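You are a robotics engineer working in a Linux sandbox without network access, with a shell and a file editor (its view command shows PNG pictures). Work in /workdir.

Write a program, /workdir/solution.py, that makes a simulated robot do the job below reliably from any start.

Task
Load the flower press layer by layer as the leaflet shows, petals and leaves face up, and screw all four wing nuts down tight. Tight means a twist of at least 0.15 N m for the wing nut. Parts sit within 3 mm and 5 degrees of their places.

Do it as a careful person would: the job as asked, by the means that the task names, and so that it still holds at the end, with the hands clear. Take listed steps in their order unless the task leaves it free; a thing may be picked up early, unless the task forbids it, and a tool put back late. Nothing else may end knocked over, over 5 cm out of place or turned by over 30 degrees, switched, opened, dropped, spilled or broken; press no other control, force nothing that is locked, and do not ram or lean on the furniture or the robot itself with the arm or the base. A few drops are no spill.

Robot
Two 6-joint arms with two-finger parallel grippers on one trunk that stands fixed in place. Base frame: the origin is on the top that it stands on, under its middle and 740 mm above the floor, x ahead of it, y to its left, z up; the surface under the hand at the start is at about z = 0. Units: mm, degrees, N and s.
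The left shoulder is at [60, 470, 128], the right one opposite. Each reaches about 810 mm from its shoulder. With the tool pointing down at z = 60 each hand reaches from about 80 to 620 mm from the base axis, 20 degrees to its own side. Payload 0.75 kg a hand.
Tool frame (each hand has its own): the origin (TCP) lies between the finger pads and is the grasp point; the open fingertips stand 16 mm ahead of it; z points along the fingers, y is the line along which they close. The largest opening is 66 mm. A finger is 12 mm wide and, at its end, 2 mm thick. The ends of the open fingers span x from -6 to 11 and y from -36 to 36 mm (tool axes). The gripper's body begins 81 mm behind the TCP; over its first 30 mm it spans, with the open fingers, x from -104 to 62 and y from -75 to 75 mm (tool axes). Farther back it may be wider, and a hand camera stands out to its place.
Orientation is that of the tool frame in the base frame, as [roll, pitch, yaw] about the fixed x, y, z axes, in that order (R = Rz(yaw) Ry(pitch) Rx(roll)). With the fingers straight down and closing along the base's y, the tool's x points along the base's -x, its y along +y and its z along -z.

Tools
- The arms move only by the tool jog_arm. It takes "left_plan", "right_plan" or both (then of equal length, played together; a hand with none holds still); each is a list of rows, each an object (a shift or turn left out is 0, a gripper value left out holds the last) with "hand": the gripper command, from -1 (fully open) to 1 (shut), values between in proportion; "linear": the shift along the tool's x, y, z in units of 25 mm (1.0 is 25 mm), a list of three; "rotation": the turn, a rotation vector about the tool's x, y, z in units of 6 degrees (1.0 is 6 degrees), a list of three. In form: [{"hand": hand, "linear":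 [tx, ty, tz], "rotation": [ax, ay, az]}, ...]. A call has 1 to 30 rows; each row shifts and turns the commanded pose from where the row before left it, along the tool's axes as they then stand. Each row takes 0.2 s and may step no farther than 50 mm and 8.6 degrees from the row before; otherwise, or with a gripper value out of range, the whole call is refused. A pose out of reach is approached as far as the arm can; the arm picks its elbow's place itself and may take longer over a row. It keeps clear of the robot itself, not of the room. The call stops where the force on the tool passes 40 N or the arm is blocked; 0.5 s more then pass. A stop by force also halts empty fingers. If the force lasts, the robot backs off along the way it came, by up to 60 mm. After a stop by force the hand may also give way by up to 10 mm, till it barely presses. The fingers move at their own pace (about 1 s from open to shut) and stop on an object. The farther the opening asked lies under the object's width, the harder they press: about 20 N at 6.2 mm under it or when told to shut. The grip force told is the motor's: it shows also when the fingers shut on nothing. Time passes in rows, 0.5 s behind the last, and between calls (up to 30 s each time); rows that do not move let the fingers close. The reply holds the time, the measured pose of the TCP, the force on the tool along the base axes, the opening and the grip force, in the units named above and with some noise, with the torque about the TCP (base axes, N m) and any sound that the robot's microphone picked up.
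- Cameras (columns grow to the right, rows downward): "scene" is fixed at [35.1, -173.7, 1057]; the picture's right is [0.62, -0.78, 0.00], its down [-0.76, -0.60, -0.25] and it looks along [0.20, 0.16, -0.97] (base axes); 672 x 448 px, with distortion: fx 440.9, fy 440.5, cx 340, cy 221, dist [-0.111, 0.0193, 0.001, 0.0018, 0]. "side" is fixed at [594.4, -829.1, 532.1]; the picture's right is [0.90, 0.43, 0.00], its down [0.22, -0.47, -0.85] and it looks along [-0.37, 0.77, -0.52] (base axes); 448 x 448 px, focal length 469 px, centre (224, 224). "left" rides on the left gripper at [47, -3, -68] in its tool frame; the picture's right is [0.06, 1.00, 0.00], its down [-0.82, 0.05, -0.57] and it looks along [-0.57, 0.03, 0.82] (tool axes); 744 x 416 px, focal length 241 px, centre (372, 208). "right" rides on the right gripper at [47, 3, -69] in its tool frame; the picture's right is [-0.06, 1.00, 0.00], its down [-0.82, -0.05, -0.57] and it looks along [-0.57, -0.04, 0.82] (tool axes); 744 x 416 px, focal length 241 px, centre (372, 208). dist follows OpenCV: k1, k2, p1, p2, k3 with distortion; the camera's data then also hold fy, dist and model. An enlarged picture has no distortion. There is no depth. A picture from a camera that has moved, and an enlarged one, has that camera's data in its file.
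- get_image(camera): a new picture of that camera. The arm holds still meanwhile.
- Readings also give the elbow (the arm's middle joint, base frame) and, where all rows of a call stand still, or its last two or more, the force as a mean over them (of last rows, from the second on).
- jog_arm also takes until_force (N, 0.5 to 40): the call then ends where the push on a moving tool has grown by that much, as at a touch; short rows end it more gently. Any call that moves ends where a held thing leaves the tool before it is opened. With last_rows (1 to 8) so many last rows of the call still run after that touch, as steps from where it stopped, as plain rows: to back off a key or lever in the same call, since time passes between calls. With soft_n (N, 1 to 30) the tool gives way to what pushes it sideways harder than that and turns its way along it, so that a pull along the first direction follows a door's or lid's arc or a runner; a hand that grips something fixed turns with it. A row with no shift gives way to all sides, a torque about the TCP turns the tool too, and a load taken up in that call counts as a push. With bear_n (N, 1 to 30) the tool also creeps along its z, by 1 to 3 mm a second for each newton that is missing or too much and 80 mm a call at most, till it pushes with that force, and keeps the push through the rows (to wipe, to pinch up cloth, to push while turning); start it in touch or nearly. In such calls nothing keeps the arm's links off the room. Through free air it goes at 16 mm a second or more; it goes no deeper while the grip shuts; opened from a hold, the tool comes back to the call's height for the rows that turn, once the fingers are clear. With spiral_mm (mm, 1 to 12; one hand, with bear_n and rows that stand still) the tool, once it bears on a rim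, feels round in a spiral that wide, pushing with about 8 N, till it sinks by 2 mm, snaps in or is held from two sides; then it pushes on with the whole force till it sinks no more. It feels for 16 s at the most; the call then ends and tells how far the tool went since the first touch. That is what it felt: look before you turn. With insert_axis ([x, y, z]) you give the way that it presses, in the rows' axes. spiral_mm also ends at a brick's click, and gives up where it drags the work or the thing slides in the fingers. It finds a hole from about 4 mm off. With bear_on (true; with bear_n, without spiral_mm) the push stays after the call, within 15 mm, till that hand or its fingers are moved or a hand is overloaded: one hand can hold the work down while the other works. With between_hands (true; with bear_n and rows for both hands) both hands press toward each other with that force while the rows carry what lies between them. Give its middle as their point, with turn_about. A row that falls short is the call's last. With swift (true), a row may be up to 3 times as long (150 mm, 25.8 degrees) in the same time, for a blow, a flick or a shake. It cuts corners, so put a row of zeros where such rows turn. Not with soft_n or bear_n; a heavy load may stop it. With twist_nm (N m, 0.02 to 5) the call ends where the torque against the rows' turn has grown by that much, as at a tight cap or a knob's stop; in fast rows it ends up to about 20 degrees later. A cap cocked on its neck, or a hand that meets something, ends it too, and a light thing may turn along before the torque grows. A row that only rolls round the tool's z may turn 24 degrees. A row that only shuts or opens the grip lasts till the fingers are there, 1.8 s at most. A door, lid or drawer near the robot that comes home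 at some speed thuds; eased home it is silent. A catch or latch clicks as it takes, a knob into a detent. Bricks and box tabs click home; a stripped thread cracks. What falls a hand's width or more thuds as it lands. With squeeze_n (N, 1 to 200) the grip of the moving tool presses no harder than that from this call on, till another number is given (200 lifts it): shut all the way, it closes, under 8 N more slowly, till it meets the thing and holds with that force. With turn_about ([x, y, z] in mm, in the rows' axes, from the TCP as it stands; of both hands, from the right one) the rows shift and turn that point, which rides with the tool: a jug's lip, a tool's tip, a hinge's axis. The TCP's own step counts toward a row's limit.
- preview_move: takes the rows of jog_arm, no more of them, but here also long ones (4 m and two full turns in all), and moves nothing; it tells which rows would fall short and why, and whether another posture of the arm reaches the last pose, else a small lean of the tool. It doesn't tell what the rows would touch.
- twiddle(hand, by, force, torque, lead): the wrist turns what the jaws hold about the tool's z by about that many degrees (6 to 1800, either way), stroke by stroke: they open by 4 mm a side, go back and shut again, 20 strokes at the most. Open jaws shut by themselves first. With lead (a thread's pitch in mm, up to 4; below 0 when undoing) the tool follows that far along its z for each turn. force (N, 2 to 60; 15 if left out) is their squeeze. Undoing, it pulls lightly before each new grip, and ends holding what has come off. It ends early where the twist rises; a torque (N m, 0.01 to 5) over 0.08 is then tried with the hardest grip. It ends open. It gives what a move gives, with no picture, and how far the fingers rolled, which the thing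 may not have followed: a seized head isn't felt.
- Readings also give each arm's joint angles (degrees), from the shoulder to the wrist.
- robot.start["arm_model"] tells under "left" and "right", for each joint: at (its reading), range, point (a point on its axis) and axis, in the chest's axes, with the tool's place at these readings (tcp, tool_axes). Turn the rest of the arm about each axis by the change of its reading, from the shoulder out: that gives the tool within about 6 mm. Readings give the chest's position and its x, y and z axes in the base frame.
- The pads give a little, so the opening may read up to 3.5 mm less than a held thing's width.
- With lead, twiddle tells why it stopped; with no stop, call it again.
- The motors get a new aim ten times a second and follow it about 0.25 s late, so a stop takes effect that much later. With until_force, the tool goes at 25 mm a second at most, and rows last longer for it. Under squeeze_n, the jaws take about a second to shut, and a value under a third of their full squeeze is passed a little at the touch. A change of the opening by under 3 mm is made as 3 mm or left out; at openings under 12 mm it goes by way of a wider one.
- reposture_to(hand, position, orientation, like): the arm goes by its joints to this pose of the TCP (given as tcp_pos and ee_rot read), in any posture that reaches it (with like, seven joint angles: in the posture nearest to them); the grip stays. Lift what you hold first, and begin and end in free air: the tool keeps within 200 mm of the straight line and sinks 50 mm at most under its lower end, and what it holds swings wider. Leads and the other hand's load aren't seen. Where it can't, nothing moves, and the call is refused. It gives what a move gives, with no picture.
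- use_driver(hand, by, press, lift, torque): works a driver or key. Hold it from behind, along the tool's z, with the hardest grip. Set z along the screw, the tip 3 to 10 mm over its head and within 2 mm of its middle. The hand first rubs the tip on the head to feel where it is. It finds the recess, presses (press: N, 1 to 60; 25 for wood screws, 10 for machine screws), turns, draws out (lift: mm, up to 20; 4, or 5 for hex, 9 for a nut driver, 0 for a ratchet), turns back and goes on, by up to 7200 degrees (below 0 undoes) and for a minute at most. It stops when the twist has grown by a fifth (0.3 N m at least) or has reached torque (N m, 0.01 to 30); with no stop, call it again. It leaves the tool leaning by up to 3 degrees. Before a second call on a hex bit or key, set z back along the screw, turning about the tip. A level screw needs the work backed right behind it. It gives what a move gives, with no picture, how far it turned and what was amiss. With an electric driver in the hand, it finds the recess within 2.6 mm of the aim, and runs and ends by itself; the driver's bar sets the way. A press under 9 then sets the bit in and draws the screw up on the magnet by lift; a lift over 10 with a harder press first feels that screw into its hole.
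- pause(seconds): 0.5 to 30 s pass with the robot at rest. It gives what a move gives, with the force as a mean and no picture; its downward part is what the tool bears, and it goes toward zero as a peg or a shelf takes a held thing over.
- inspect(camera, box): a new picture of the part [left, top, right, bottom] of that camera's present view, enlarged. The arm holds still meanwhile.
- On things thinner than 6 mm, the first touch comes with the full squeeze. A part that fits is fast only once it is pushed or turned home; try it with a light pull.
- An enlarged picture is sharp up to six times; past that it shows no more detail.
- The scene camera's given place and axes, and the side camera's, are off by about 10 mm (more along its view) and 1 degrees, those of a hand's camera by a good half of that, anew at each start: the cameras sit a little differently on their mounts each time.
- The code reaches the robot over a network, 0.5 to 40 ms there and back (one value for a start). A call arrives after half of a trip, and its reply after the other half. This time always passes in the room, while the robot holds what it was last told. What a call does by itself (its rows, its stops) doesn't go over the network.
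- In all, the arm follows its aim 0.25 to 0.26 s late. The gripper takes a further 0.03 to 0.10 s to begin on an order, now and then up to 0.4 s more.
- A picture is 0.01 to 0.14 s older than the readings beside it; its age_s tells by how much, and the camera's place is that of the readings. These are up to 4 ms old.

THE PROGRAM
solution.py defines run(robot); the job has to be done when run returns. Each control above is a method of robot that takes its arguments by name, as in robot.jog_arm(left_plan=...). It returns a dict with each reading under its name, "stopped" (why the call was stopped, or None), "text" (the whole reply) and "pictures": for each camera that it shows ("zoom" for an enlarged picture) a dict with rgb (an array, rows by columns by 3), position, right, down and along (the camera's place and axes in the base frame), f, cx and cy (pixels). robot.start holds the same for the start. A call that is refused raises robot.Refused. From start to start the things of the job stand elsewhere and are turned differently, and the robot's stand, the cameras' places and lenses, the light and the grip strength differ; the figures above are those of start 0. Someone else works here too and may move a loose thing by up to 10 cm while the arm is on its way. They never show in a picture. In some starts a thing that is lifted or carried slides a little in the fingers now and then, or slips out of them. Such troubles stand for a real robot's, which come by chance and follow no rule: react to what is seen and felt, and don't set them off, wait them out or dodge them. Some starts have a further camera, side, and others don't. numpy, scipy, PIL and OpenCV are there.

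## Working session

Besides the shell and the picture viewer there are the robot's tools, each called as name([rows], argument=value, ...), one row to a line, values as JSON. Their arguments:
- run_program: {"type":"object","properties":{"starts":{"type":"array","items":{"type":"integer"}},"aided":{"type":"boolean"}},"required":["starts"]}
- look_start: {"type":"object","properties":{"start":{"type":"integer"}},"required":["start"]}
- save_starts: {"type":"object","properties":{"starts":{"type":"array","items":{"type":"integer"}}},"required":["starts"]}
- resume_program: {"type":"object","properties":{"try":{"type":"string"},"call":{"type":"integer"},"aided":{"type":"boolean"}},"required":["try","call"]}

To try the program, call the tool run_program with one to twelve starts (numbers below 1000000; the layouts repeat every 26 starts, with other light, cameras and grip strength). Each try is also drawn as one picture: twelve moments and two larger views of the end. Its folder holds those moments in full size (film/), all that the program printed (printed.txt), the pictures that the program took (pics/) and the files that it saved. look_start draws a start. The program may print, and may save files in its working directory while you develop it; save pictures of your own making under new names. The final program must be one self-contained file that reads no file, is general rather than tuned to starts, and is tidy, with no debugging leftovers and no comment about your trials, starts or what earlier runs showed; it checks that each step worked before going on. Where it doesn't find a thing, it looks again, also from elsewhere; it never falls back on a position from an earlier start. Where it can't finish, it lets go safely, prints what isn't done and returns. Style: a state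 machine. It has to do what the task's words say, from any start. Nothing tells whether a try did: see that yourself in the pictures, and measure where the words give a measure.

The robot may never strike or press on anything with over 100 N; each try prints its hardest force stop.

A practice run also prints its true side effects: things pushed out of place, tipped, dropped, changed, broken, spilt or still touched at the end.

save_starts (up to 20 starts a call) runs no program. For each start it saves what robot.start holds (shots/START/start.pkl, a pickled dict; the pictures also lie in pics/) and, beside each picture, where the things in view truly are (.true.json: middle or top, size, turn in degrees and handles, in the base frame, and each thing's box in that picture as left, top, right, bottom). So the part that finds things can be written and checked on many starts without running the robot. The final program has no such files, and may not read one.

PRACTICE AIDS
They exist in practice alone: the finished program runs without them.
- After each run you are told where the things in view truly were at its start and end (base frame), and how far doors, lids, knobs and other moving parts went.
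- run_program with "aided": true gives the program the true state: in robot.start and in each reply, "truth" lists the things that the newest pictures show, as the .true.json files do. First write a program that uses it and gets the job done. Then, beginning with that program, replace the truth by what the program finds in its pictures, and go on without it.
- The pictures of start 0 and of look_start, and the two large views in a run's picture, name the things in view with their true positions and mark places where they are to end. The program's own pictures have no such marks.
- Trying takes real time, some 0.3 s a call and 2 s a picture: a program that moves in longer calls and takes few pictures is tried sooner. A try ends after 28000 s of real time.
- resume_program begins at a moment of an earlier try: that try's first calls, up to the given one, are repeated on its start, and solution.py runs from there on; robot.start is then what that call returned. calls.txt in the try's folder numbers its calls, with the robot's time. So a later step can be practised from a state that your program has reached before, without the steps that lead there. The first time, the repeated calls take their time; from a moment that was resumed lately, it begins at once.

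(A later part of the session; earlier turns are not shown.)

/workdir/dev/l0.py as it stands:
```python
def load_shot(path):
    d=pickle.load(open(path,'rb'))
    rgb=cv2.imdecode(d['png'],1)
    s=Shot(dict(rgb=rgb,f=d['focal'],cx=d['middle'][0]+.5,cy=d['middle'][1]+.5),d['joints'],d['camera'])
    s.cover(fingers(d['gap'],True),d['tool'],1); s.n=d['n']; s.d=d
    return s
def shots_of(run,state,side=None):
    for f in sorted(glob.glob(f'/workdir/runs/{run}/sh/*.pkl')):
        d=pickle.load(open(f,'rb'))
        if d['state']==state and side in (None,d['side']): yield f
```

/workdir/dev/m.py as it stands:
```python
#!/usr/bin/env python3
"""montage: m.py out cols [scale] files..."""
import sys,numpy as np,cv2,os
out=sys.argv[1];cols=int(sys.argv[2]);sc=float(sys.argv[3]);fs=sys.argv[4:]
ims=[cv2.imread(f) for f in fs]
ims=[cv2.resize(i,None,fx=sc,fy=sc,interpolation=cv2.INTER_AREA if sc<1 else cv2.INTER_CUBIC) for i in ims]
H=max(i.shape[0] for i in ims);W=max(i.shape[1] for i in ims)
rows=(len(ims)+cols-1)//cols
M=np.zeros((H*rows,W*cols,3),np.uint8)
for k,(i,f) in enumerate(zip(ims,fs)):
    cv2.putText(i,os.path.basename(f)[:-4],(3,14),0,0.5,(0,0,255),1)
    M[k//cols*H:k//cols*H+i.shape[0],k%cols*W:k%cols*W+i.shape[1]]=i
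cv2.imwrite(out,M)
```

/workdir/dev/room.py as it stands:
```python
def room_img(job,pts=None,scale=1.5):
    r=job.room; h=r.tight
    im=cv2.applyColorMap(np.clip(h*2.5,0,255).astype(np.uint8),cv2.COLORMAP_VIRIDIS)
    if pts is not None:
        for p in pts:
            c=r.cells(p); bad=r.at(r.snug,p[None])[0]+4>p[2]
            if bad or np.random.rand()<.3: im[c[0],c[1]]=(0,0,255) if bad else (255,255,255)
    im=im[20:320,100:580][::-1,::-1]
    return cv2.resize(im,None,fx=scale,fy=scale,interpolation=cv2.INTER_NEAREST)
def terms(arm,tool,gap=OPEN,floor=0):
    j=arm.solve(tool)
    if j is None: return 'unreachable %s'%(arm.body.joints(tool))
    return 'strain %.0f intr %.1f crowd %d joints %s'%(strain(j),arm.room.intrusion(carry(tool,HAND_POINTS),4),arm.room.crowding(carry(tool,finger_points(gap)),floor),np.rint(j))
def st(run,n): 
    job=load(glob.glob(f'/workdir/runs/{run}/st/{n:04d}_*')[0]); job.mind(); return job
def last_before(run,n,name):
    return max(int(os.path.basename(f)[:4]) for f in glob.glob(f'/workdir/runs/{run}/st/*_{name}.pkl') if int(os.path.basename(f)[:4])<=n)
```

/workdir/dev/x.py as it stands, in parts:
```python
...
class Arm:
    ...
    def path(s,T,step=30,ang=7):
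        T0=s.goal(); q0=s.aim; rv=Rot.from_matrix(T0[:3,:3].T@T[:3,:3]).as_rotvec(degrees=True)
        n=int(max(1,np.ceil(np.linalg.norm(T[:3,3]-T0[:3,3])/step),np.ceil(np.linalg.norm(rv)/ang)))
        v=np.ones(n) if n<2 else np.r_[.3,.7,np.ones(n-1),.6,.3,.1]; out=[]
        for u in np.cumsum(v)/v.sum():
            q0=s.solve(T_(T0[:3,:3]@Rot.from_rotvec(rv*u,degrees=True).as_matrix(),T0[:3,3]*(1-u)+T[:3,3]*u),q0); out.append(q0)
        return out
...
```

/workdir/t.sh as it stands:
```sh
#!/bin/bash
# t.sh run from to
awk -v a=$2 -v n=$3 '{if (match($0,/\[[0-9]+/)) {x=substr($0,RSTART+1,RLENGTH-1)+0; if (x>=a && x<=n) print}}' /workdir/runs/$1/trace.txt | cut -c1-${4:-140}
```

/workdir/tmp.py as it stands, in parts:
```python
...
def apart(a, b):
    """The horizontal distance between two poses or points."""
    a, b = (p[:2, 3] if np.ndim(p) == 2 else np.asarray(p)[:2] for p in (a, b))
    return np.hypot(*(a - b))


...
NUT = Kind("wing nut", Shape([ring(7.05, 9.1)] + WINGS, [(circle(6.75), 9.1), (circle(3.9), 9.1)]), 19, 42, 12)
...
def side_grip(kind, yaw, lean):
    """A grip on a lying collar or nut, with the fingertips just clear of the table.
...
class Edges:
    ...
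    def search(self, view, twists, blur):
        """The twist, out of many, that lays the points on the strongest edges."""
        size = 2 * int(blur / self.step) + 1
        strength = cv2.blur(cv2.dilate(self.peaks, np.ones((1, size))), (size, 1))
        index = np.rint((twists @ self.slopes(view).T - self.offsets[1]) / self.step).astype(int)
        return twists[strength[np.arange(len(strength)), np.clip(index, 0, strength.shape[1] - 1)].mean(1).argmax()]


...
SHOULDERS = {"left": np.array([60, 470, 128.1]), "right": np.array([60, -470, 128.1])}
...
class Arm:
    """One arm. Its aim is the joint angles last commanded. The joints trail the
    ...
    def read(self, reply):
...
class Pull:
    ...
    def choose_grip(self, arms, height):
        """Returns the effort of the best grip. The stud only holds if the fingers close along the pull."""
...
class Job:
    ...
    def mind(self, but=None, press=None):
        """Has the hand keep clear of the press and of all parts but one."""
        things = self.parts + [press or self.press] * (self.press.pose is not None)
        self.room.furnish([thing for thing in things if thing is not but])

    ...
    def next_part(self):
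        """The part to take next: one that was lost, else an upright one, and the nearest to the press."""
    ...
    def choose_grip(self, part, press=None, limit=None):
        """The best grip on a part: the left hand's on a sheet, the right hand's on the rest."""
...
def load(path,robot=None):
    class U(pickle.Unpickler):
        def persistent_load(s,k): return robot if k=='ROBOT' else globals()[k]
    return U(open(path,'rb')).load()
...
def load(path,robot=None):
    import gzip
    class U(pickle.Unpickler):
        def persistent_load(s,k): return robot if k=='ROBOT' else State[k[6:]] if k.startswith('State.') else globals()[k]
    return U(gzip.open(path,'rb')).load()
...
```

```bash
cd /workdir; ./t.sh 055_start16 1120 1360 170 | grep -v -E "fit_small_part|creep" | head -120
```

```text
[1135 1852s] == FETCH_PART right L9 C4 N3 (213.0 -69.8 1.0 y52.1 t0.0)
    [1140] pick wing_nut s=0.96 n=235 (239.9 -528.3 6.3 y164.9 t90.2) 
    [1145] pick wing_nut s=0.91 n=304 (240.0 -527.8 7.4 y165.0 t92.1) 
[1152 1881s] !! TROUBLE stopped in row 4 (right hand): the held thing left the tool; the commanded pose is now the measured one
[1152 1881s] == RECOVER right L9 C4 N3 (213.0 -69.8 1.0 y52.1 t0.0)
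[1155 1885s] == FIND_PRESS right L9 C4 N3 (213.0 -69.8 1.0 y52.1 t0.0)
    [1159] find_press press s=0.83 n=437 (212.1 -69.1 0.8 y52.5 t0.3) 
[1159 1891s] == SURVEY right L9 C4 N3 (212.1 -69.1 0.0 y52.5 t0.0)
[1178 1924s] parts wing nut(241.4 -524.5 6.3 y177.5 t90.8)
[1178 1924s] == CHECK_STUD right L9 C4 N3 (212.1 -69.1 0.0 y52.5 t0.0)
    [1181] sight press s=0.95 n=304 (210.5 -70.4 1.7 y52.5 t0.4) 
    [1182] count_part wing_nut s=0.59 n=268 (193.4 -137.7 70.7 y174.4 t1.8) 
[1182 1929s] == FETCH_PART right L9 C4 N3 (210.8 -69.9 1.7 y52.5 t0.0)
    [1190] pick wing_nut s=0.79 n=242 (241.9 -525.2 3.8 y-178.7 t93.9) 
    [1194] pick wing_nut s=0.82 n=359 (241.9 -526.4 1.9 y-177.5 t93.6) 
    [1201] check_load wing_nut s=0.71 n=308 (237.0 -527.2 16.5 y-170.6 t86.0) 
    [1205] check_load wing_nut s=0.82 n=254 (307.0 -554.6 34.8 y120.1 t94.5) 
[1214 1972s] == FETCH_PART right L9 C4 N3 (210.8 -69.9 1.7 y52.5 t0.0)
    [1217] pick wing_nut s=0.95 n=166 (315.4 -545.5 8.1 y107.1 t119.7) 
    [1220] pick wing_nut s=0.92 n=238 (315.4 -545.4 8.9 y106.9 t119.5) 
    [1227] check_load wing_nut s=0.96 n=170 (309.4 -545.0 21.7 y111.1 t120.6) 
    [1231] check_load wing_nut s=0.97 n=170 (306.2 -554.2 39.5 y134.3 t89.1) 
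[1240 2010s] == FETCH_PART right L9 C4 N3 (210.8 -69.9 1.7 y52.5 t0.0)
    [1243] pick wing_nut s=0.96 n=146 (310.2 -551.7 8.8 y135.9 t119.8) 
    [1247] pick wing_nut s=0.97 n=216 (310.0 -551.6 8.8 y135.8 t119.6) 
    [1253] check_load wing_nut s=0.97 n=154 (304.5 -550.9 23.7 y140.7 t120.2) 
    [1257] check_load wing_nut s=0.96 n=168 (305.8 -555.0 39.8 y135.0 t89.2) 
[1258 2036s] !! TROUBLE stopped in row 8 (right hand): the held thing left the tool; the commanded pose is now the measured one
[1258 2036s] == RECOVER right L9 C4 N3 (210.8 -69.9 1.7 y52.5 t0.0)
[1261 2040s] == FIND_PRESS right L9 C4 N3 (210.8 -69.9 1.7 y52.5 t0.0)
    [1264] find_press press s=0.82 n=437 (212.4 -69.3 0.9 y52.5 t0.3) 
[1264 2046s] == SURVEY right L9 C4 N3 (212.4 -69.2 0.0 y52.5 t0.0)
[1283 2077s] parts wing nut(322.3 -550.4 10.1 y162.5 t119.6)
[1283 2077s] == CHECK_STUD right L9 C4 N3 (212.4 -69.2 0.0 y52.5 t0.0)
    [1285] sight press s=0.85 n=325 (210.8 -69.7 1.0 y52.6 t0.3) 
    [1286] count_part wing_nut s=0.69 n=356 (196.2 -138.6 72.2 y-168.4 t2.9) 
[1286 2082s] == RUN_DOWN right L9 C4 N4 (211.2 -69.8 1.0 y52.6 t0.0)
    [1288] sight press s=0.96 n=198 (211.4 -70.0 1.2 y52.3 t0.3) 
    [1289] reach_nut wing_nut s=0.44 n=325 (197.7 -135.6 68.0 y163.5 t1.6) 
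[1289 2088s] !! TROUBLE the nut is not to be seen on its stud
[1289 2088s] == RECOVER right L9 C4 N3 (211.2 -69.6 1.2 y52.3 t0.0)
[1290 2090s] == FIND_PRESS right L9 C4 N3 (211.2 -69.6 1.2 y52.3 t0.0)
    [1294] find_press press s=0.82 n=438 (212.4 -69.9 0.9 y52.5 t0.2) 
[1294 2099s] == SURVEY right L9 C4 N3 (212.3 -69.9 0.0 y52.5 t0.0)
[1313 2131s] parts wing nut(323.3 -549.8 10.3 y161.9 t118.1)
[1313 2131s] == CHECK_STUD right L9 C4 N3 (212.3 -69.9 0.0 y52.5 t0.0)
    [1316] sight press s=0.95 n=312 (211.2 -69.9 0.9 y52.6 t0.1) 
    [1317] count_part wing_nut s=0.50 n=404 (199.0 -136.9 71.9 y44.0 t2.9) 
[1317 2139s] == FETCH_PART right L9 C4 N3 (211.3 -69.8 0.9 y52.6 t0.0)
    [1319] pick wing_nut s=0.97 n=157 (323.0 -549.9 8.9 y162.4 t119.3) 
    [1324] pick wing_nut s=0.96 n=228 (323.1 -549.6 8.9 y162.6 t119.5) 
    [1331] check_load wing_nut s=0.98 n=172 (319.1 -549.9 23.6 y167.5 t118.9) 
    [1335] check_load wing_nut s=0.99 n=167 (333.1 -564.3 37.8 y135.2 t89.1) 
[1343 2177s] == FETCH_PART right L9 C4 N3 (211.3 -69.8 0.9 y52.6 t0.0)
    [1346] pick wing_nut s=0.74 n=203 (332.0 -562.5 7.4 y132.7 t90.8) 
    [1351] pick wing_nut s=0.80 n=290 (332.1 -562.6 6.0 y132.6 t92.4) 
    [1359] check_load wing_nut s=0.41 n=27 (328.6 -559.1 21.3 y132.5 t77.2) 
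[1359 2200s] !! TROUBLE the wing nut is not in the fingers as it should be
[1359 2200s] == RECOVER right L9 C4 N3 (211.3 -69.8 0.9 y52.6 t0.0)
```

```bash
cd /workdir; R=runs/055_start16/ov; python3 dev/m.py v/a.jpg 3 0.7 $R/1145_wing_nut.jpg $R/1194_wing_nut.jpg $R/1201_wing_nut.jpg $R/1231_wing_nut.jpg $R/1257_wing_nut.jpg $R/1286_wing_nut.jpg $R/1335_wing_nut.jpg $R/1351_wing_nut.jpg $R/1359_wing_nut.jpg; awk '($1>=1146 && $1<=1152)||($1>=1258&&$1<=1258)||($1>=1336&&$1<=1342)||($1>=1352&&$1<=1359)' runs/055_start16/log.txt | cut -c1-170
```

```text
1146 jog_arm 1874.6 right 6 {} [245.1, -505.9, 18.0] [13.7, -5.3, 0.0, 147.3, -28.5, 55.8, -37.9] [0.6, -0.6, 4.8] [-0.08, 0.24, -0.13] 44.8 0.1
1147 jog_arm 1875.3 right 1 {} [244.7, -505.8, 17.3] [13.7, -5.2, 0.0, 147.4, -28.6, 55.6, -37.8] [1.1, 0.5, 5.7] [-0.09, 0.23, -0.15] 44.8 0.1
1148 jog_arm 1876.1 right 1 {} [245.2, -505.8, 15.3] [13.8, -4.7, 0.0, 147.4, -28.8, 55.2, -37.5] [2.0, 0.4, 4.8] [-0.11, 0.23, -0.15] 44.8 0.0
1149 jog_arm 1876.8 right 1 {} [245.0, -506.0, 14.3] [13.8, -4.6, 0.0, 147.5, -28.9, 54.9, -37.3] [1.9, 0.8, 4.6] [-0.05, 0.22, -0.14] 44.8 0.1
1150 jog_arm 1877.5 right 1 {} [243.2, -506.9, 15.1] [13.8, -4.6, 0.0, 147.5, -28.9, 55.4, -37.9] [2.4, 0.2, -5.6] [0.11, -0.22, 0.14] 44.8 0.2
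1151 jog_arm 1879.1 right 1 {'squeeze_n': 6} [242.8, -506.9, 15.3] [13.6, -4.7, 0.0, 147.5, -28.7, 55.5, -38.2] [3.3, 1.6, -0.2] [-0.11, 0.03, 0.01] 31.6 5.6
1152 jog_arm 1880.9 right 5 {} [240.9, -506.9, 28.1] [13.8, -7.4, 0.0, 146.9, -27.5, 58.9, -40.4] [1.6, 0.0, -1.2] [-0.01, -0.1, 0.08] 14.8 0.1 stopped in row 4 (right ha
1258 jog_arm 2035.6 right 9 {} [317.2, -548.0, 42.4] [-27.9, -8.4, 0.0, 140.1, 22.1, 43.2, -80.9] [0.4, 0.0, 0.2] [0.01, 0.01, -0.03] 15.2 0.1 stopped in row 8 (right han
1336 jog_arm 2169.7 right 9 {} [346.8, -557.0, 41.2] [-26.5, -3.0, 0.0, 134.4, 21.8, 42.9, -79.0] [1.7, -1.3, 4.5] [0.09, 0.22, 0.1] 32.0 7.6
1337 jog_arm 2171.4 right 6 {} [346.5, -557.1, 28.3] [-26.5, -1.0, 0.0, 135.2, 22.6, 40.3, -79.8] [1.1, -1.5, 3.9] [0.09, 0.23, 0.1] 32.0 7.5
1338 jog_arm 2172.1 right 1 {} [345.6, -556.8, 26.7] [-26.5, -0.9, 0.0, 135.5, 22.9, 40.0, -80.3] [0.3, -0.4, 5.2] [0.12, 0.18, 0.13] 32.0 7.1
1339 jog_arm 2172.8 right 1 {} [345.8, -556.6, 24.8] [-26.5, -0.5, 0.0, 135.5, 23.0, 39.7, -80.4] [-0.3, 0.4, 4.3] [0.09, 0.23, 0.12] 32.0 7.3
1340 jog_arm 2173.8 right 1 {} [345.6, -557.1, 24.3] [-26.4, -0.5, 0.0, 135.6, 22.5, 39.5, -79.4] [1.1, -0.7, 2.9] [0.21, 0.14, 0.05] 45.2 0.0
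1341 jog_arm 2175.1 right 4 {} [335.4, -557.0, 41.3] [-27.5, -4.0, 0.0, 135.4, 21.0, 44.5, -78.6] [0.1, 0.9, -6.8] [-0.11, -0.16, -0.06] 45.2 0.1
1342 jog_arm 2176.7 right 5 {} [330.3, -561.5, 74.9] [-29.0, -8.9, 0.0, 132.5, 18.8, 52.4, -76.8] [0.0, 0.2, -5.6] [-0.12, -0.22, -0.12] 66.0 0.0
1352 jog_arm 2192.9 right 6 {} [348.8, -546.8, 16.4] [-2.8, 15.6, 0.0, 117.7, -19.8, 67.7, -31.7] [1.7, -0.2, 2.6] [0.01, 0.24, -0.11] 45.2 0.1
1353 jog_arm 2193.6 right 1 {} [349.1, -547.1, 15.7] [-2.8, 15.7, 0.0, 117.7, -19.9, 67.6, -31.7] [1.6, -0.2, 3.6] [-0.01, 0.25, -0.14] 45.2 0.1
1354 jog_arm 2194.3 right 1 {} [348.3, -547.0, 14.4] [-2.8, 16.0, 0.0, 117.7, -19.9, 67.5, -31.6] [-1.6, -0.1, 2.8] [0.04, 0.23, -0.14] 45.2 0.1
1355 jog_arm 2195.1 right 1 {} [347.7, -547.3, 14.3] [-2.9, 16.0, 0.0, 117.7, -19.9, 67.7, -31.7] [3.6, -1.2, -2.1] [0.09, -0.22, 0.03] 45.2 0.1
1356 jog_arm 2197.3 right 1 {'squeeze_n': 6} [346.7, -547.7, 15.0] [-2.9, 16.0, 0.0, 117.8, -20.0, 68.0, -31.6] [-2.6, -0.2, -0.8] [0.1, -0.23, 0.05] 17.2 0.1 stopped in 
1357 jog_arm 2198.8 right 5 {} [342.4, -547.2, 32.0] [-2.8, 13.7, 0.0, 117.3, -19.5, 71.5, -33.1] [-0.2, 0.0, -6.6] [-0.05, -0.21, 0.09] 2.4 14.3
1358 reposture_to 2199.6 right 0 {'hand': 'right'} [342.5, -547.0, 32.5] [-2.8, 13.6, 0.0, 117.3, -19.4, 71.5, -33.2] [-2.2, -0.3, -2.1] [0.05, -0.24, 0.09] 2.4 14.7
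1359 inspect 2199.6 right 0 {}      
```

View /workdir/v/a.jpg

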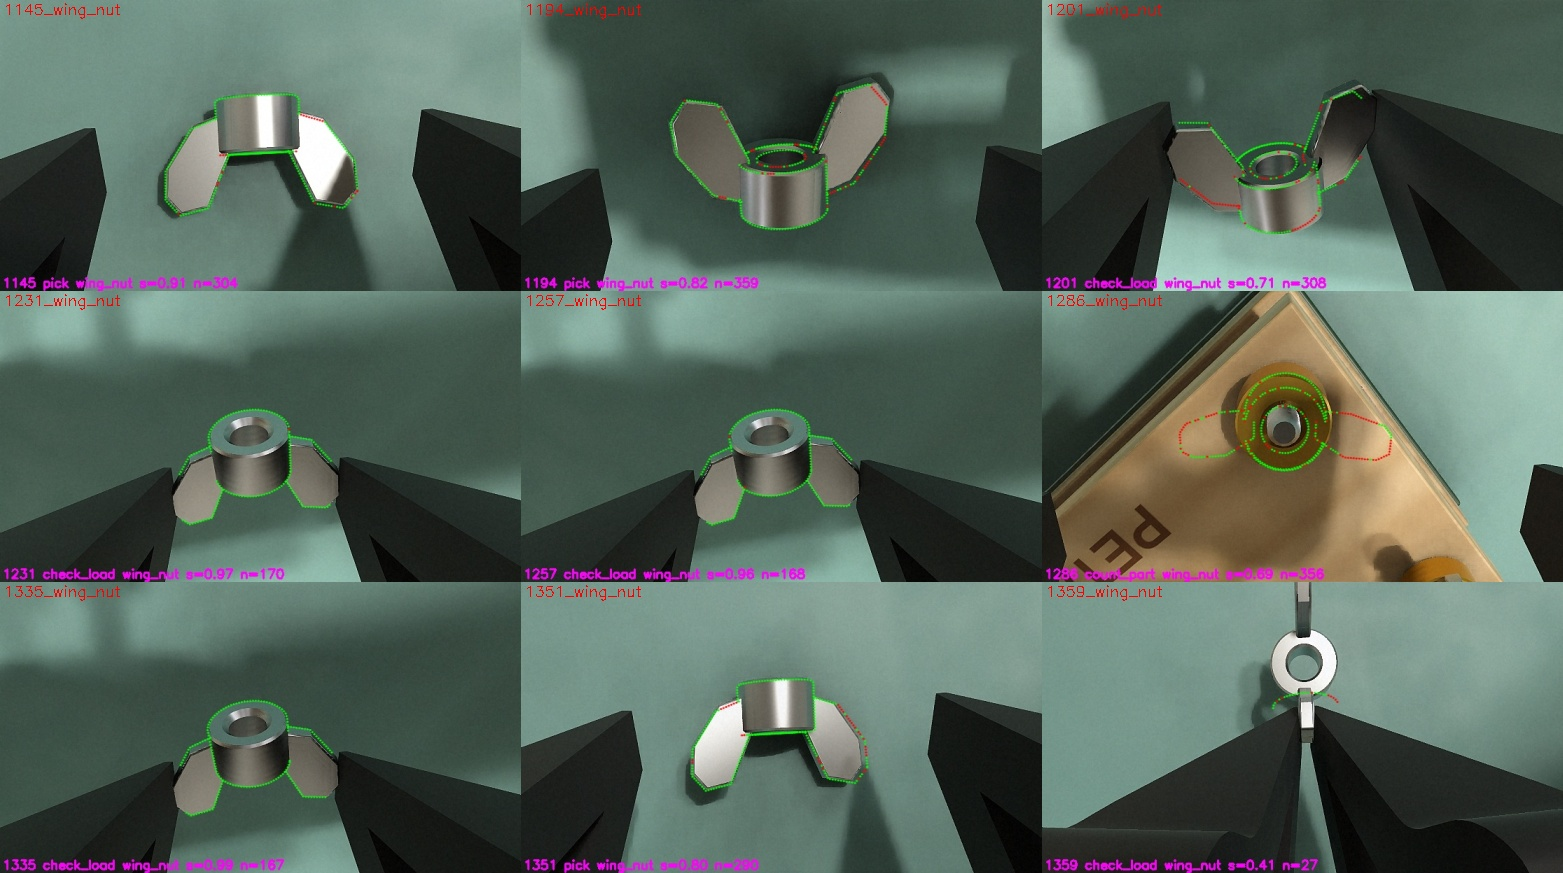

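```bash
cd /workdir; cat > dev/t2.py <<'E'
import re,collections
Arm.permits=lambda s,t:True
S=collections.defaultdict(collections.Counter)
for run in sorted(glob.glob('/workdir/runs/051_*')+glob.glob('/workdir/runs/055_*')):
    name=os.path.basename(run); T=open(run+'/trace.txt').read()
    sts=sorted(glob.glob(run+'/st/*'),key=lambda f:int(os.path.basename(f)[:4]))
    for i,f in enumerate(sts):
        if 'FETCH_PART' not in f: continue
        n=int(os.path.basename(f)[:4]); job=load(f); job.mind()
        try: part=job.next_part(); g=job.choose_grip(part)
        except Trouble: continue
        if part.kind is not NUT: continue
        if not part.lies: key='upright'
        else:
            key=[('droop' if part.droop else 'flat',y,l) for y in (0,90,180,270) for l in range(-28,29,7) if np.allclose(g,side_grip(NUT,y,l))][0]
        m=re.search(r'\[%d \d+s\] == FETCH_PART.*?\n(.*?)\n\[(\d+) \d+s\] == (\w+)'%n,T,re.S)
        if not m: continue
        body=m.group(1); tr=re.search(r'TROUBLE (.*)',body)
        picks=re.findall(r'pick wing_nut s=([\d.]+) n=\d+ \((\S+) (\S+) (\S+) y(\S+) t([\d.]+)',body)
        if tr:
            res='drop' if 'left the' in tr.group(1) else tr.group(1)[:34]
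            if res=='drop': res+=' at lift' if 'check_load' not in body else ' later'
        else:
            t=float(re.findall(r'fit_small_part wing_nut .* t([\d.]+)',body)[-1]); res='up' if t<45 else 'droop' if t>105 else 'flat'
        S[key][res]+=1
        if tr and 'where it was' not in res: print(name,n,key,res,picks[-1:] ,'r=%.0f'%apart(part.pose,SHOULDERS['right']))
for k,v in S.items(): print(k,dict(v))
E
cat solution.py dev/l0.py dev/room.py dev/t2.py > tmp.py && time python3 tmp.py
```

```text
051_start1 860 ('flat', 0, -28) drop later [('0.98', '339.9', '-215.0', '7.7', '90.6', '90.4')] r=379
051_start12 924 ('flat', 90, 0) the arm fell short [('0.90', '87.8', '-1.9', '9.4', '-42.9', '91.1')] r=470
051_start12 976 ('flat', 90, 0) the wing nut is not in the fingers [('0.94', '324.2', '-159.9', '5.4', '141.0', '91.5')] r=408
051_start12 1400 ('flat', 90, 0) the arm fell short [('0.94', '87.9', '-2.0', '9.2', '-43.0', '91.1')] r=470
051_start22 1288 ('flat', 0, -28) drop later [('0.87', '348.2', '-474.9', '4.4', '146.9', '88.7')] r=288
051_start25 958 ('flat', 0, -28) the fingers missed the wing nut [('0.84', '197.5', '-220.3', '5.2', '89.9', '89.9')] r=285
051_start25 1168 ('droop', 0, -14) the wing nut has not stayed where  [('0.90', '253.5', '-253.1', '11.6', '87.2', '116.8')] r=291
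051_start3 779 ('flat', 0, -28) the wing nut has not stayed where  [('0.94', '207.3', '-255.1', '6.4', '63.4', '93.3')] r=260
051_start3 1009 ('flat', 0, -28) drop at lift [('0.84', '184.4', '-247.1', '7.2', '88.7', '91.2')] r=256
051_start4 737 ('flat', 180, -14) the arm fell short [('0.96', '77.6', '-44.5', '7.7', '-145.4', '89.6')] r=425
051_start4 1118 ('flat', 180, -14) the arm fell short [('0.95', '78.0', '-44.6', '8.1', '-145.5', '89.7')] r=425
051_start4 1160 ('flat', 180, -14) the arm fell short [('0.96', '77.6', '-44.8', '6.8', '-145.5', '89.4')] r=425
051_start4 1196 ('flat', 180, -14) the arm fell short [('0.89', '78.0', '-44.7', '7.9', '-145.9', '88.6')] r=425
051_start4 1234 ('flat', 180, -14) the arm fell short [('0.83', '77.7', '-44.4', '7.2', '-146.4', '89.2')] r=424
051_start9 806 ('flat', 0, 14) drop later [('0.88', '431.1', '-76.8', '6.9', '158.5', '89.5')] r=541
051_start9 1071 ('droop', 0, -14) the wing nut has not stayed where  [('0.90', '346.5', '-216.6', '10.8', '91.6', '119.0')] r=383
055_start12 1036 ('flat', 180, -21) there is no room for the hand [] r=470
055_start12 1071 ('flat', 180, -21) there is no room for the hand [] r=469
055_start16 1135 ('flat', 0, -28) drop at lift [('0.91', '240.0', '-527.8', '7.4', '165.0', '92.1')] r=191
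055_start16 1240 ('droop', 0, -14) drop later [('0.97', '310.0', '-551.6', '8.8', '135.8', '119.6')] r=262
055_start16 1343 ('flat', 0, -28) the wing nut is not in the fingers [('0.80', '332.1', '-562.6', '6.0', '132.6', '92.4')] r=287
055_start17 898 ('flat', 0, -28) the wing nut has not stayed where  [('0.96', '389.1', '-169.6', '7.6', '13.5', '91.5')] r=446
055_start17 1302 ('flat', 0, -28) the wing nut has not stayed where  [('0.99', '404.7', '-323.5', '6.4', '90.6', '90.5')] r=376
055_start20 1494 ('flat', 0, -28) drop later [('0.85', '118.5', '-218.6', '6.3', '-153.0', '94.2')] r=257
055_start24 937 ('flat', 0, -28) the wing nut is not in the fingers [('0.97', '270.0', '-233.9', '7.6', '87.7', '91.6')] r=316
055_start4 788 ('flat', 180, -14) there is no room for the hand [] r=425
055_start4 823 ('flat', 180, -14) there is no room for the hand [] r=425
055_start4 854 ('flat', 180, -14) there is no room for the hand [] r=425
055_start4 889 ('flat', 180, -14) there is no room for the hand [] r=424
('flat', 0, 0) {'flat': 5, 'droop': 7, 'the wing nut is not where it was': 1}
('flat', 0, -28) {'up': 64, 'drop later': 3, 'the fingers missed the wing nut': 1, 'the wing nut has not stayed where ': 3, 'drop at lift': 2, 'droop': 1, 'the wing nut is not in the fingers': 2}
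('flat', 180, 0) {'flat': 6, 'the wing nut is not where it was': 1, 'droop': 2}
('flat', 90, 0) {'the arm fell short': 2, 'the wing nut is not in the fingers': 1, 'the wing nut is not where it was': 1}
('flat', 180, -7) {'droop': 3, 'flat': 1}
('droop', 0, -14) {'flat': 18, 'droop': 17, 'the wing nut has not stayed where ': 2, 'the wing nut is not where it was': 4, 'drop later': 1}
upright {'up': 1}
('flat', 0, -14) {'droop': 2}
('droop', 180, 7) {'droop': 2}
('droop', 180, 14) {'droop': 1, 'the wing nut is not where it was': 1}
('flat', 180, -14) {'the arm fell short': 5, 'droop': 3, 'there is no room for the hand': 4}
('flat', 0, 14) {'drop later': 1}
('flat', 180, -21) {'there is no room for the hand': 2}
('flat', 90, 14) {'the wing nut is not where it was': 1}
real	0m10.356s
user	0m10.116s
sys	0m0.351s
```

```bash
cd /workdir; ./t.sh 055_start19 1175 1295 170 | grep -v -E "creep" | head -70; awk '($1>=1190 && $1<=1199)' runs/055_start19/log.txt | cut -c1-200
```

```text
    [1178] pick wing_nut s=0.91 n=264 (370.3 -412.2 -0.4 y-11.9 t1.4) 
    [1185] check_load wing_nut s=0.89 n=183 (368.7 -412.9 11.1 y-11.9 t1.9) 
    [1189] check_load wing_nut s=0.82 n=178 (197.1 -59.8 128.7 y-163.7 t1.4) 
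    [1190] sight press s=0.85 n=136 (264.1 -60.7 1.0 y-29.7 t0.2) 
    [1193] sight press s=0.95 n=116 (264.3 -60.5 0.7 y-29.7 t0.4) 
    [1194] spot_stud stud s=0.85 n=53 (195.8 -54.1 0.7 y-29.7 t0.0) 
    [1195] check_load wing_nut s=0.82 n=178 (195.4 -54.0 105.1 y-160.2 t0.9) 
[1197 2065s] !! TROUBLE stopped in row 5 (right hand): the held thing left the tool; the commanded pose is now the measured one
[1197 2065s] == RECOVER right L9 C4 N3 (263.9 -60.8 0.7 y-29.7 t0.0)
[1200 2068s] == FIND_PRESS right L9 C4 N3 (263.9 -60.8 0.7 y-29.7 t0.0)
    [1205] find_press press s=0.87 n=425 (263.0 -60.6 1.0 y-29.4 t0.4) 
[1205 2079s] == SURVEY right L9 C4 N3 (262.9 -60.6 0.0 y-29.4 t0.0)
    [1208] fit_small_part wing_nut s=0.48 n=125 (184.1 -116.2 7.1 y63.3 t90.5) 
    [1225] fit_small_part wing_nut s=0.49 n=92 (188.7 -117.5 10.6 y64.1 t122.4) 
[1225 2106s] parts
[1225 2106s] == CHECK_STUD right L9 C4 N3 (262.9 -60.6 0.0 y-29.4 t0.0)
    [1227] sight press s=0.91 n=403 (263.0 -60.5 0.6 y-29.4 t0.5) 
    [1228] count_part wing_nut s=0.55 n=351 (192.7 -56.6 69.3 y39.9 t0.3) 
[1228 2110s] !! TROUBLE no wing nut is to be seen
[1228 2110s] == RECOVER right L9 C4 N3 (263.6 -60.8 0.6 y-29.4 t0.0)
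[1230 2113s] == FIND_PRESS right L9 C4 N3 (263.6 -60.8 0.6 y-29.4 t0.0)
    [1234] find_press press s=0.87 n=425 (263.0 -60.9 0.7 y-29.4 t0.4) 
[1234 2117s] == SURVEY right L9 C4 N3 (263.0 -61.0 0.0 y-29.4 t0.0)
    [1237] fit_small_part wing_nut s=0.61 n=120 (184.2 -116.4 6.7 y62.2 t89.7) 
    [1242] fit_small_part wing_nut s=0.31 n=160 (353.2 -137.6 7.0 y-142.1 t88.6) 
[1254 2143s] parts wing nut(184.2 -116.4 6.7 y62.2 t89.7)
[1254 2143s] == CHECK_STUD right L9 C4 N3 (263.0 -61.0 0.0 y-29.4 t0.0)
    [1256] sight press s=0.93 n=257 (263.9 -60.8 0.7 y-29.3 t0.2) 
    [1257] count_part wing_nut s=0.61 n=341 (196.2 -58.0 68.6 y37.3 t1.5) 
[1257 2149s] == FETCH_PART right L9 C4 N3 (264.2 -60.8 0.7 y-29.3 t0.0)
    [1259] pick wing_nut s=0.57 n=142 (184.7 -115.9 5.3 y61.8 t89.4) 
[1259 2153s] !! TROUBLE the wing nut is not where it was
[1259 2153s] == RECOVER right L9 C4 N3 (264.2 -60.8 0.7 y-29.3 t0.0)
[1261 2155s] == FIND_PRESS right L9 C4 N3 (264.2 -60.8 0.7 y-29.3 t0.0)
    [1264] find_press press s=0.84 n=421 (263.2 -60.8 0.9 y-29.4 t0.4) 
[1264 2158s] == SURVEY right L9 C4 N3 (263.2 -60.8 0.0 y-29.4 t0.0)
    [1267] fit_small_part wing_nut s=0.55 n=155 (184.3 -116.2 6.8 y62.9 t90.7) 
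    [1268] fit_small_part wing_nut s=0.31 n=140 (356.5 -134.7 -0.0 y151.9 t0.0) 
    [1271] fit_small_part wing_nut s=0.27 n=187 (218.3 47.9 7.1 y63.7 t93.3) 
[1285 2185s] parts wing nut(184.3 -116.2 6.8 y62.9 t90.7)
[1285 2185s] == CHECK_STUD right L9 C4 N3 (263.2 -60.8 0.0 y-29.4 t0.0)
    [1289] sight press s=0.90 n=171 (264.1 -60.9 0.6 y-30.3 t0.4) 
    [1290] count_part wing_nut s=0.42 n=266 (198.4 -56.9 69.2 y112.5 t0.7) 
[1290 2195s] == FETCH_PART right L9 C4 N3 (263.6 -61.0 0.6 y-30.3 t0.0)
    [1294] pick wing_nut s=0.51 n=141 (184.9 -116.4 6.2 y63.3 t89.6) 
[1294 2203s] !! TROUBLE the wing nut is not where it was
[1294 2203s] == RECOVER right L9 C4 N3 (263.6 -61.0 0.6 y-30.3 t0.0)
1190 inspect 2055.6 right 0 {}      
1191 jog_arm 2058.1 right 9 {} [202.1, -58.8, 127.0] [71.2, 16.7, 0.0, 87.1, -0.5, 76.0, -139.5] [-0.2, -1.5, 2.1] [-0.17, 0.13, 0.0] 12.9 9.6
1192 jog_arm 2060.4 right 9 {} [198.1, -58.2, 123.1] [71.7, 17.1, 0.0, 87.3, -0.5, 76.0, -138.5] [-1.6, -3.4, 0.1] [0.25, -0.11, 0.02] 12.9 9.8
1193 inspect 2060.4 right 0 {}      
1194 inspect 2060.4 right 0 {}      
1195 inspect 2060.4 right 0 {}      
1196 jog_arm 2062.9 right 9 {} [198.9, -58.5, 98.8] [72.1, 18.2, 0.0, 90.5, -1.7, 71.4, -138.3] [0.2, 1.1, 3.7] [-0.22, 0.16, -0.03] 12.9 9.5
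1197 jog_arm 2064.8 right 9 {} [198.7, -57.3, 117.6] [72.1, 17.8, 0.0, 87.3, -1.4, 75.6, -138.4] [1.3, 1.7, 0.3] [0.03, 0.08, 0.0] 0.0 18.2 heard: thud stopped in row 5 (right hand): the held thing le
1198 jog_arm 2066.1 right 1 {} [198.7, -57.3, 117.7] [72.1, 17.8, 0.0, 87.3, -1.5, 75.7, -138.3] [-0.3, -1.7, -1.2] [0.31, -0.02, 0.0] 41.4 0.1
1199 jog_arm 2067.5 right 4 {} [198.7, -57.1, 134.3] [72.1, 17.8, 0.0, 84.0, -1.5, 80.0, -138.3] [0.4, -0.1, -5.1] [0.22, 0.0, -0.02] 41.4 0.1
```

```bash
cd /workdir; R=runs/055_start19/ov; python3 dev/m.py v/a.jpg 3 0.7 $R/1208_wing_nut.jpg $R/1225_wing_nut.jpg $R/1237_wing_nut.jpg $R/1259_wing_nut.jpg $R/1294_wing_nut.jpg $R/1257_wing_nut.jpg  $R/1178_wing_nut.jpg $R/1195_wing_nut.jpg runs/055_start16/ov/1182_wing_nut.jpg
```

```text
(no output)
```

View /workdir/v/a.jpg

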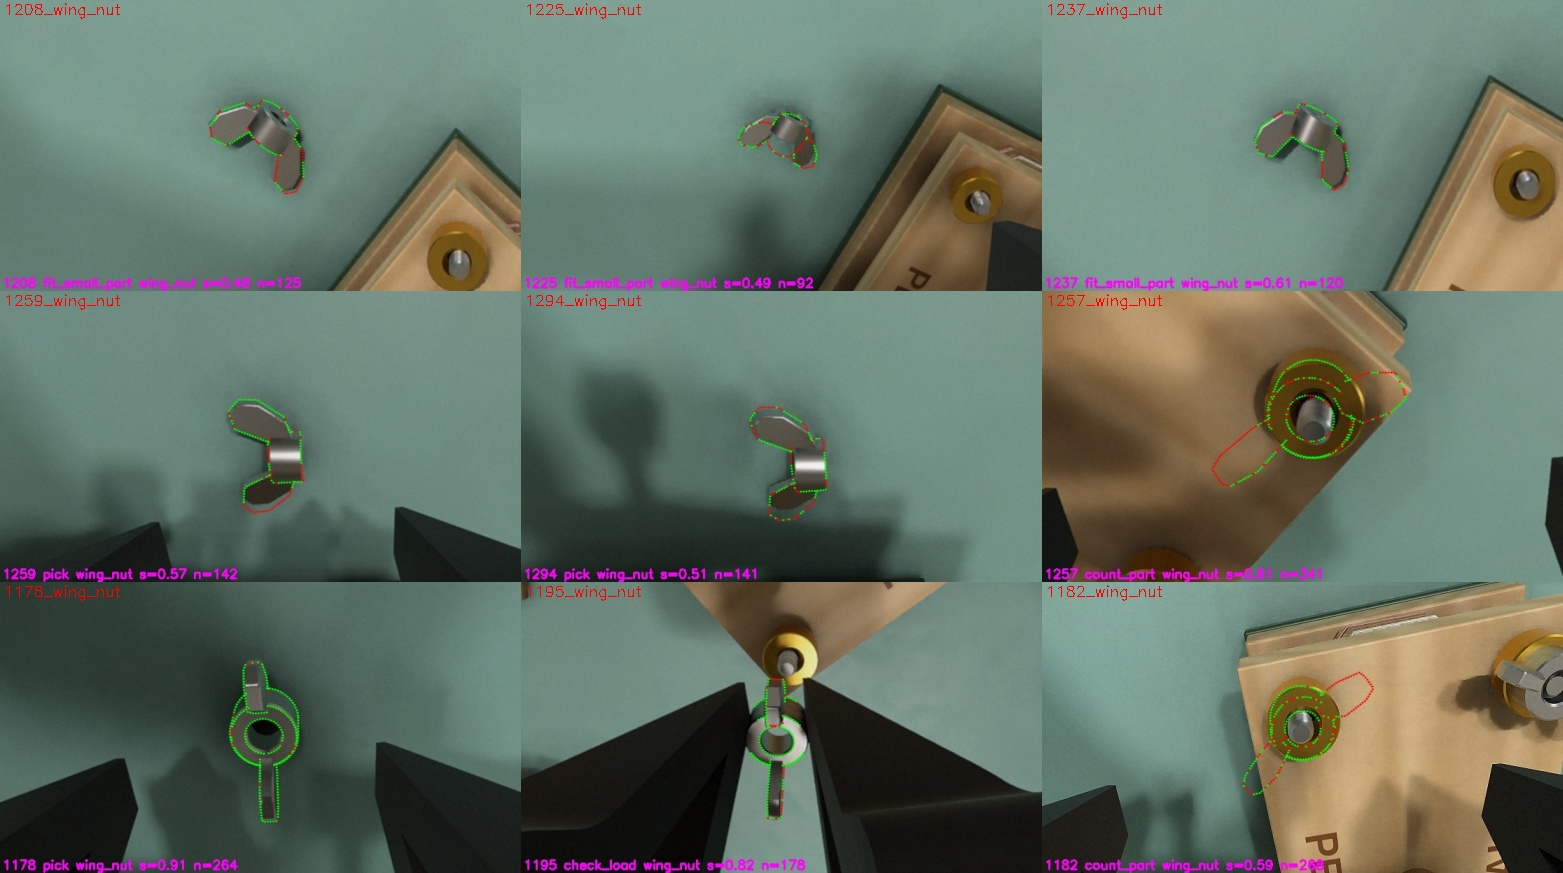

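```bash
cd /workdir; grep -h -E "reach_nut wing_nut|start_nut wing_nut" runs/05[15]_*/trace.txt | sed -E 's/.*s=([0-9.]+).*/\1/' | sort | awk '{a[NR]=$1} END{print NR, a[1],a[2],a[3],a[5],a[10],a[int(NR*.05)],a[int(NR*.25)],a[int(NR/2)]}'; grep -E "count_part wing_nut" runs/05[15]_*/trace.txt | sed -E 's/.*s=([0-9.]+).*/\1/' | sort | tr '\n' ' '; echo; grep -E "reach_nut wing_nut s=0.[0-6]|start_nut wing_nut s=0.[0-6]" runs/05[15]_*/trace.txt | cut -c6-120 | head -30
cat > dev/t2.py <<'E'
import re,collections
for run in sorted(glob.glob('/workdir/runs/051_*')+glob.glob('/workdir/runs/055_*')):
    name=os.path.basename(run); T=open(run+'/trace.txt').read(); L={int(l.split()[0]):l for l in open(run+'/log.txt') if l.split() and l.split()[0].isdigit()}
    for m in re.finditer(r'\[(\d+) \d+s\] == FETCH_PART[^\n]*\n(.*?)(?=\n\[\d+ \d+s\] ==)',T,re.S):
        body=m.group(2)
        if 'TROUBLE' in body: continue
        cl=re.findall(r'check_load wing_nut .* t([\d.]+)',body); cr=re.findall(r'\[(\d+) \d+s\]\s+creep (\d+) calls, miss \[(.*)\]',body); f=re.findall(r'fit_small_part wing_nut .* t([\d.]+)',body)
        if not f or not cl or float(cl[-1])<60 or len(cr)<2: continue
        n=int(cr[-1][0]); F=lambda k:re.findall(r'\[([^\]]*)\]',L[k])[2].split(',')[2]
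        print('droop' if float(f[-1])>105 else 'flat ',name,n,'tilt',cl[0],cl[-1],'calls',cr[-1][1],'miss',cr[-1][2].split()[-1],'Fz',F(n-int(cr[-1][1])),F(n))
E
cat solution.py dev/l0.py dev/room.py dev/t2.py > tmp.py && python3 tmp.py | sort | awk '{printf "%s %s %s %s %s %s %s |", $1,$5,$6,$8,$10,$12,$13; if (NR%3==0) print ""}'
```

```text
712 0.44 0.61 0.69 0.73 0.77 0.81 0.88 0.92
0.29 0.32 0.33 0.34 0.35 0.35 0.36 0.36 0.39 0.39 0.40 0.42 0.42 0.43 0.43 0.44 0.44 0.45 0.46 0.46 0.46 0.47 0.47 0.47 0.48 0.49 0.49 0.50 0.51 0.52 0.55 0.57 0.58 0.58 0.59 0.60 0.60 0.61 0.64 0.66 0.69 0.92 0.93 
051_start25/trace.txt:    [1610] reach_nut wing_nut s=0.69 n=290 (261.4 -112.3 65.8 y112.4 t0.4) 
051_start9/trace.txt:    [751] start_nut wing_nut s=0.61 n=84 (268.7 -34.2 69.1 y-173.4 t0.4) 
055_start16/trace.txt:    [1289] reach_nut wing_nut s=0.44 n=325 (197.7 -135.6 68.0 y163.5 t1.6) 
droop 95.2 93.9 4 -0.52 3.1 3.3 |droop 89.3 89.9 3 -0.27 3.0 3.5 |droop 92.1 61.4 4 -0.29 4.2 3.6 |
droop 120.0 88.9 3 0.34 4.1 3.3 |droop 119.6 89.3 3 0.41 3.5 3.8 |droop 119.4 88.7 4 0.48 5.2 3.2 |
droop 119.7 88.9 2 0.4 3.5 3.5 |droop 89.9 89.1 3 0.31 4.5 2.8 |droop 120.2 89.5 3 0.41 3.1 4.4 |
droop 115.0 91.5 4 -0.64 3.0 3.7 |droop 124.5 96.2 3 0.19 3.8 3.8 |droop 119.9 89.3 4 -1.05 4.7 3.8 |
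droop 91.3 62.5 3 0.23 4.1 3.7 |droop 93.7 94.4 3 0.14 4.8 4.7 |droop 119.5 88.7 2 0.49 4.0 3.7 |
droop 89.8 91.3 3 -0.49 3.9 3.2 |droop 89.4 90.9 3 0.43 4.3 3.5 |droop 90.0 89.2 2 0.59 3.5 3.5 |
droop 120.5 87.0 4 -0.2 2.9 3.8 |droop 86.0 94.5 4 -0.11 3.9 3.5 |droop 120.6 89.1 4 -0.51 3.9 4.7 |
droop 120.3 88.3 3 -0.28 3.5 2.5 |droop 119.2 88.7 3 0.36 3.7 3.5 |droop 119.0 88.4 3 -0.57 4.0 3.4 |
droop 118.9 88.3 3 0.25 3.8 3.0 |droop 90.6 88.7 2 0.11 3.3 4.5 |droop 119.5 89.0 3 0.42 3.6 4.3 |
droop 91.3 87.1 3 0.55 3.7 4.0 |droop 89.7 90.8 3 0.44 4.0 3.9 |droop 94.2 90.4 3 -0.12 3.7 3.8 |
droop 119.7 88.8 3 0.27 4.3 3.4 |droop 90.3 92.2 4 -0.67 3.5 5.2 |droop 89.2 87.9 2 0.47 2.7 3.3 |
droop 91.3 61.5 3 0.12 3.9 3.1 |droop 90.0 91.2 4 -1.04 4.1 4.0 |droop 91.5 89.9 3 0.04 2.8 3.9 |
droop 95.6 94.2 3 0.37 4.1 4.2 |droop 93.9 88.3 3 0.29 3.5 3.2 |flat 89.4 88.2 3 -0.08 3.2 3.3 |
flat 89.0 90.9 3 -0.29 3.7 3.3 |flat 120.0 89.1 3 0.22 3.4 3.5 |flat 119.6 88.8 3 0.49 3.6 3.6 |
flat 90.1 88.6 4 0.24 3.9 2.8 |flat 119.8 89.2 4 0.05 3.0 3.5 |flat 119.2 88.3 2 -0.2 3.9 2.8 |
flat 119.2 89.7 4 -0.2 3.7 4.2 |flat 119.7 88.9 3 0.14 4.9 2.6 |flat 90.9 88.4 4 -0.51 3.9 3.1 |
flat 89.4 90.9 3 -0.66 3.7 4.2 |flat 119.8 89.1 3 -0.18 4.1 3.2 |flat 118.8 87.7 3 -0.31 3.7 4.5 |
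flat 118.7 89.6 3 0.17 3.3 3.2 |flat 118.9 89.1 3 -0.79 4.5 4.3 |flat 89.7 90.9 2 0.41 3.9 3.5 |
flat 119.2 88.7 3 -0.41 4.0 4.1 |flat 119.8 88.9 4 -0.18 3.4 3.7 |flat 89.8 90.7 3 1.35 3.8 11.2 |
flat 89.5 90.3 3 0.45 4.8 3.0 |flat 119.7 88.7 3 0.03 4.2 4.1 |flat 119.6 88.8 3 0.03 4.5 3.7 |
flat 120.4 89.0 3 -0.29 2.6 2.3 |flat 89.9 90.7 3 0.11 3.8 4.5 |flat 119.1 88.9 3 0.18 3.4 5.0 |
flat 119.6 89.0 3 -0.29 4.5 3.7 |flat 119.5 88.9 4 -0.22 4.5 4.5 |flat 89.9 89.2 4 0.2 4.5 5.0 |
flat 88.9 88.7 3 0.39 3.1 2.9 |flat 90.0 90.5 2 0.32 4.6 4.6 |
```

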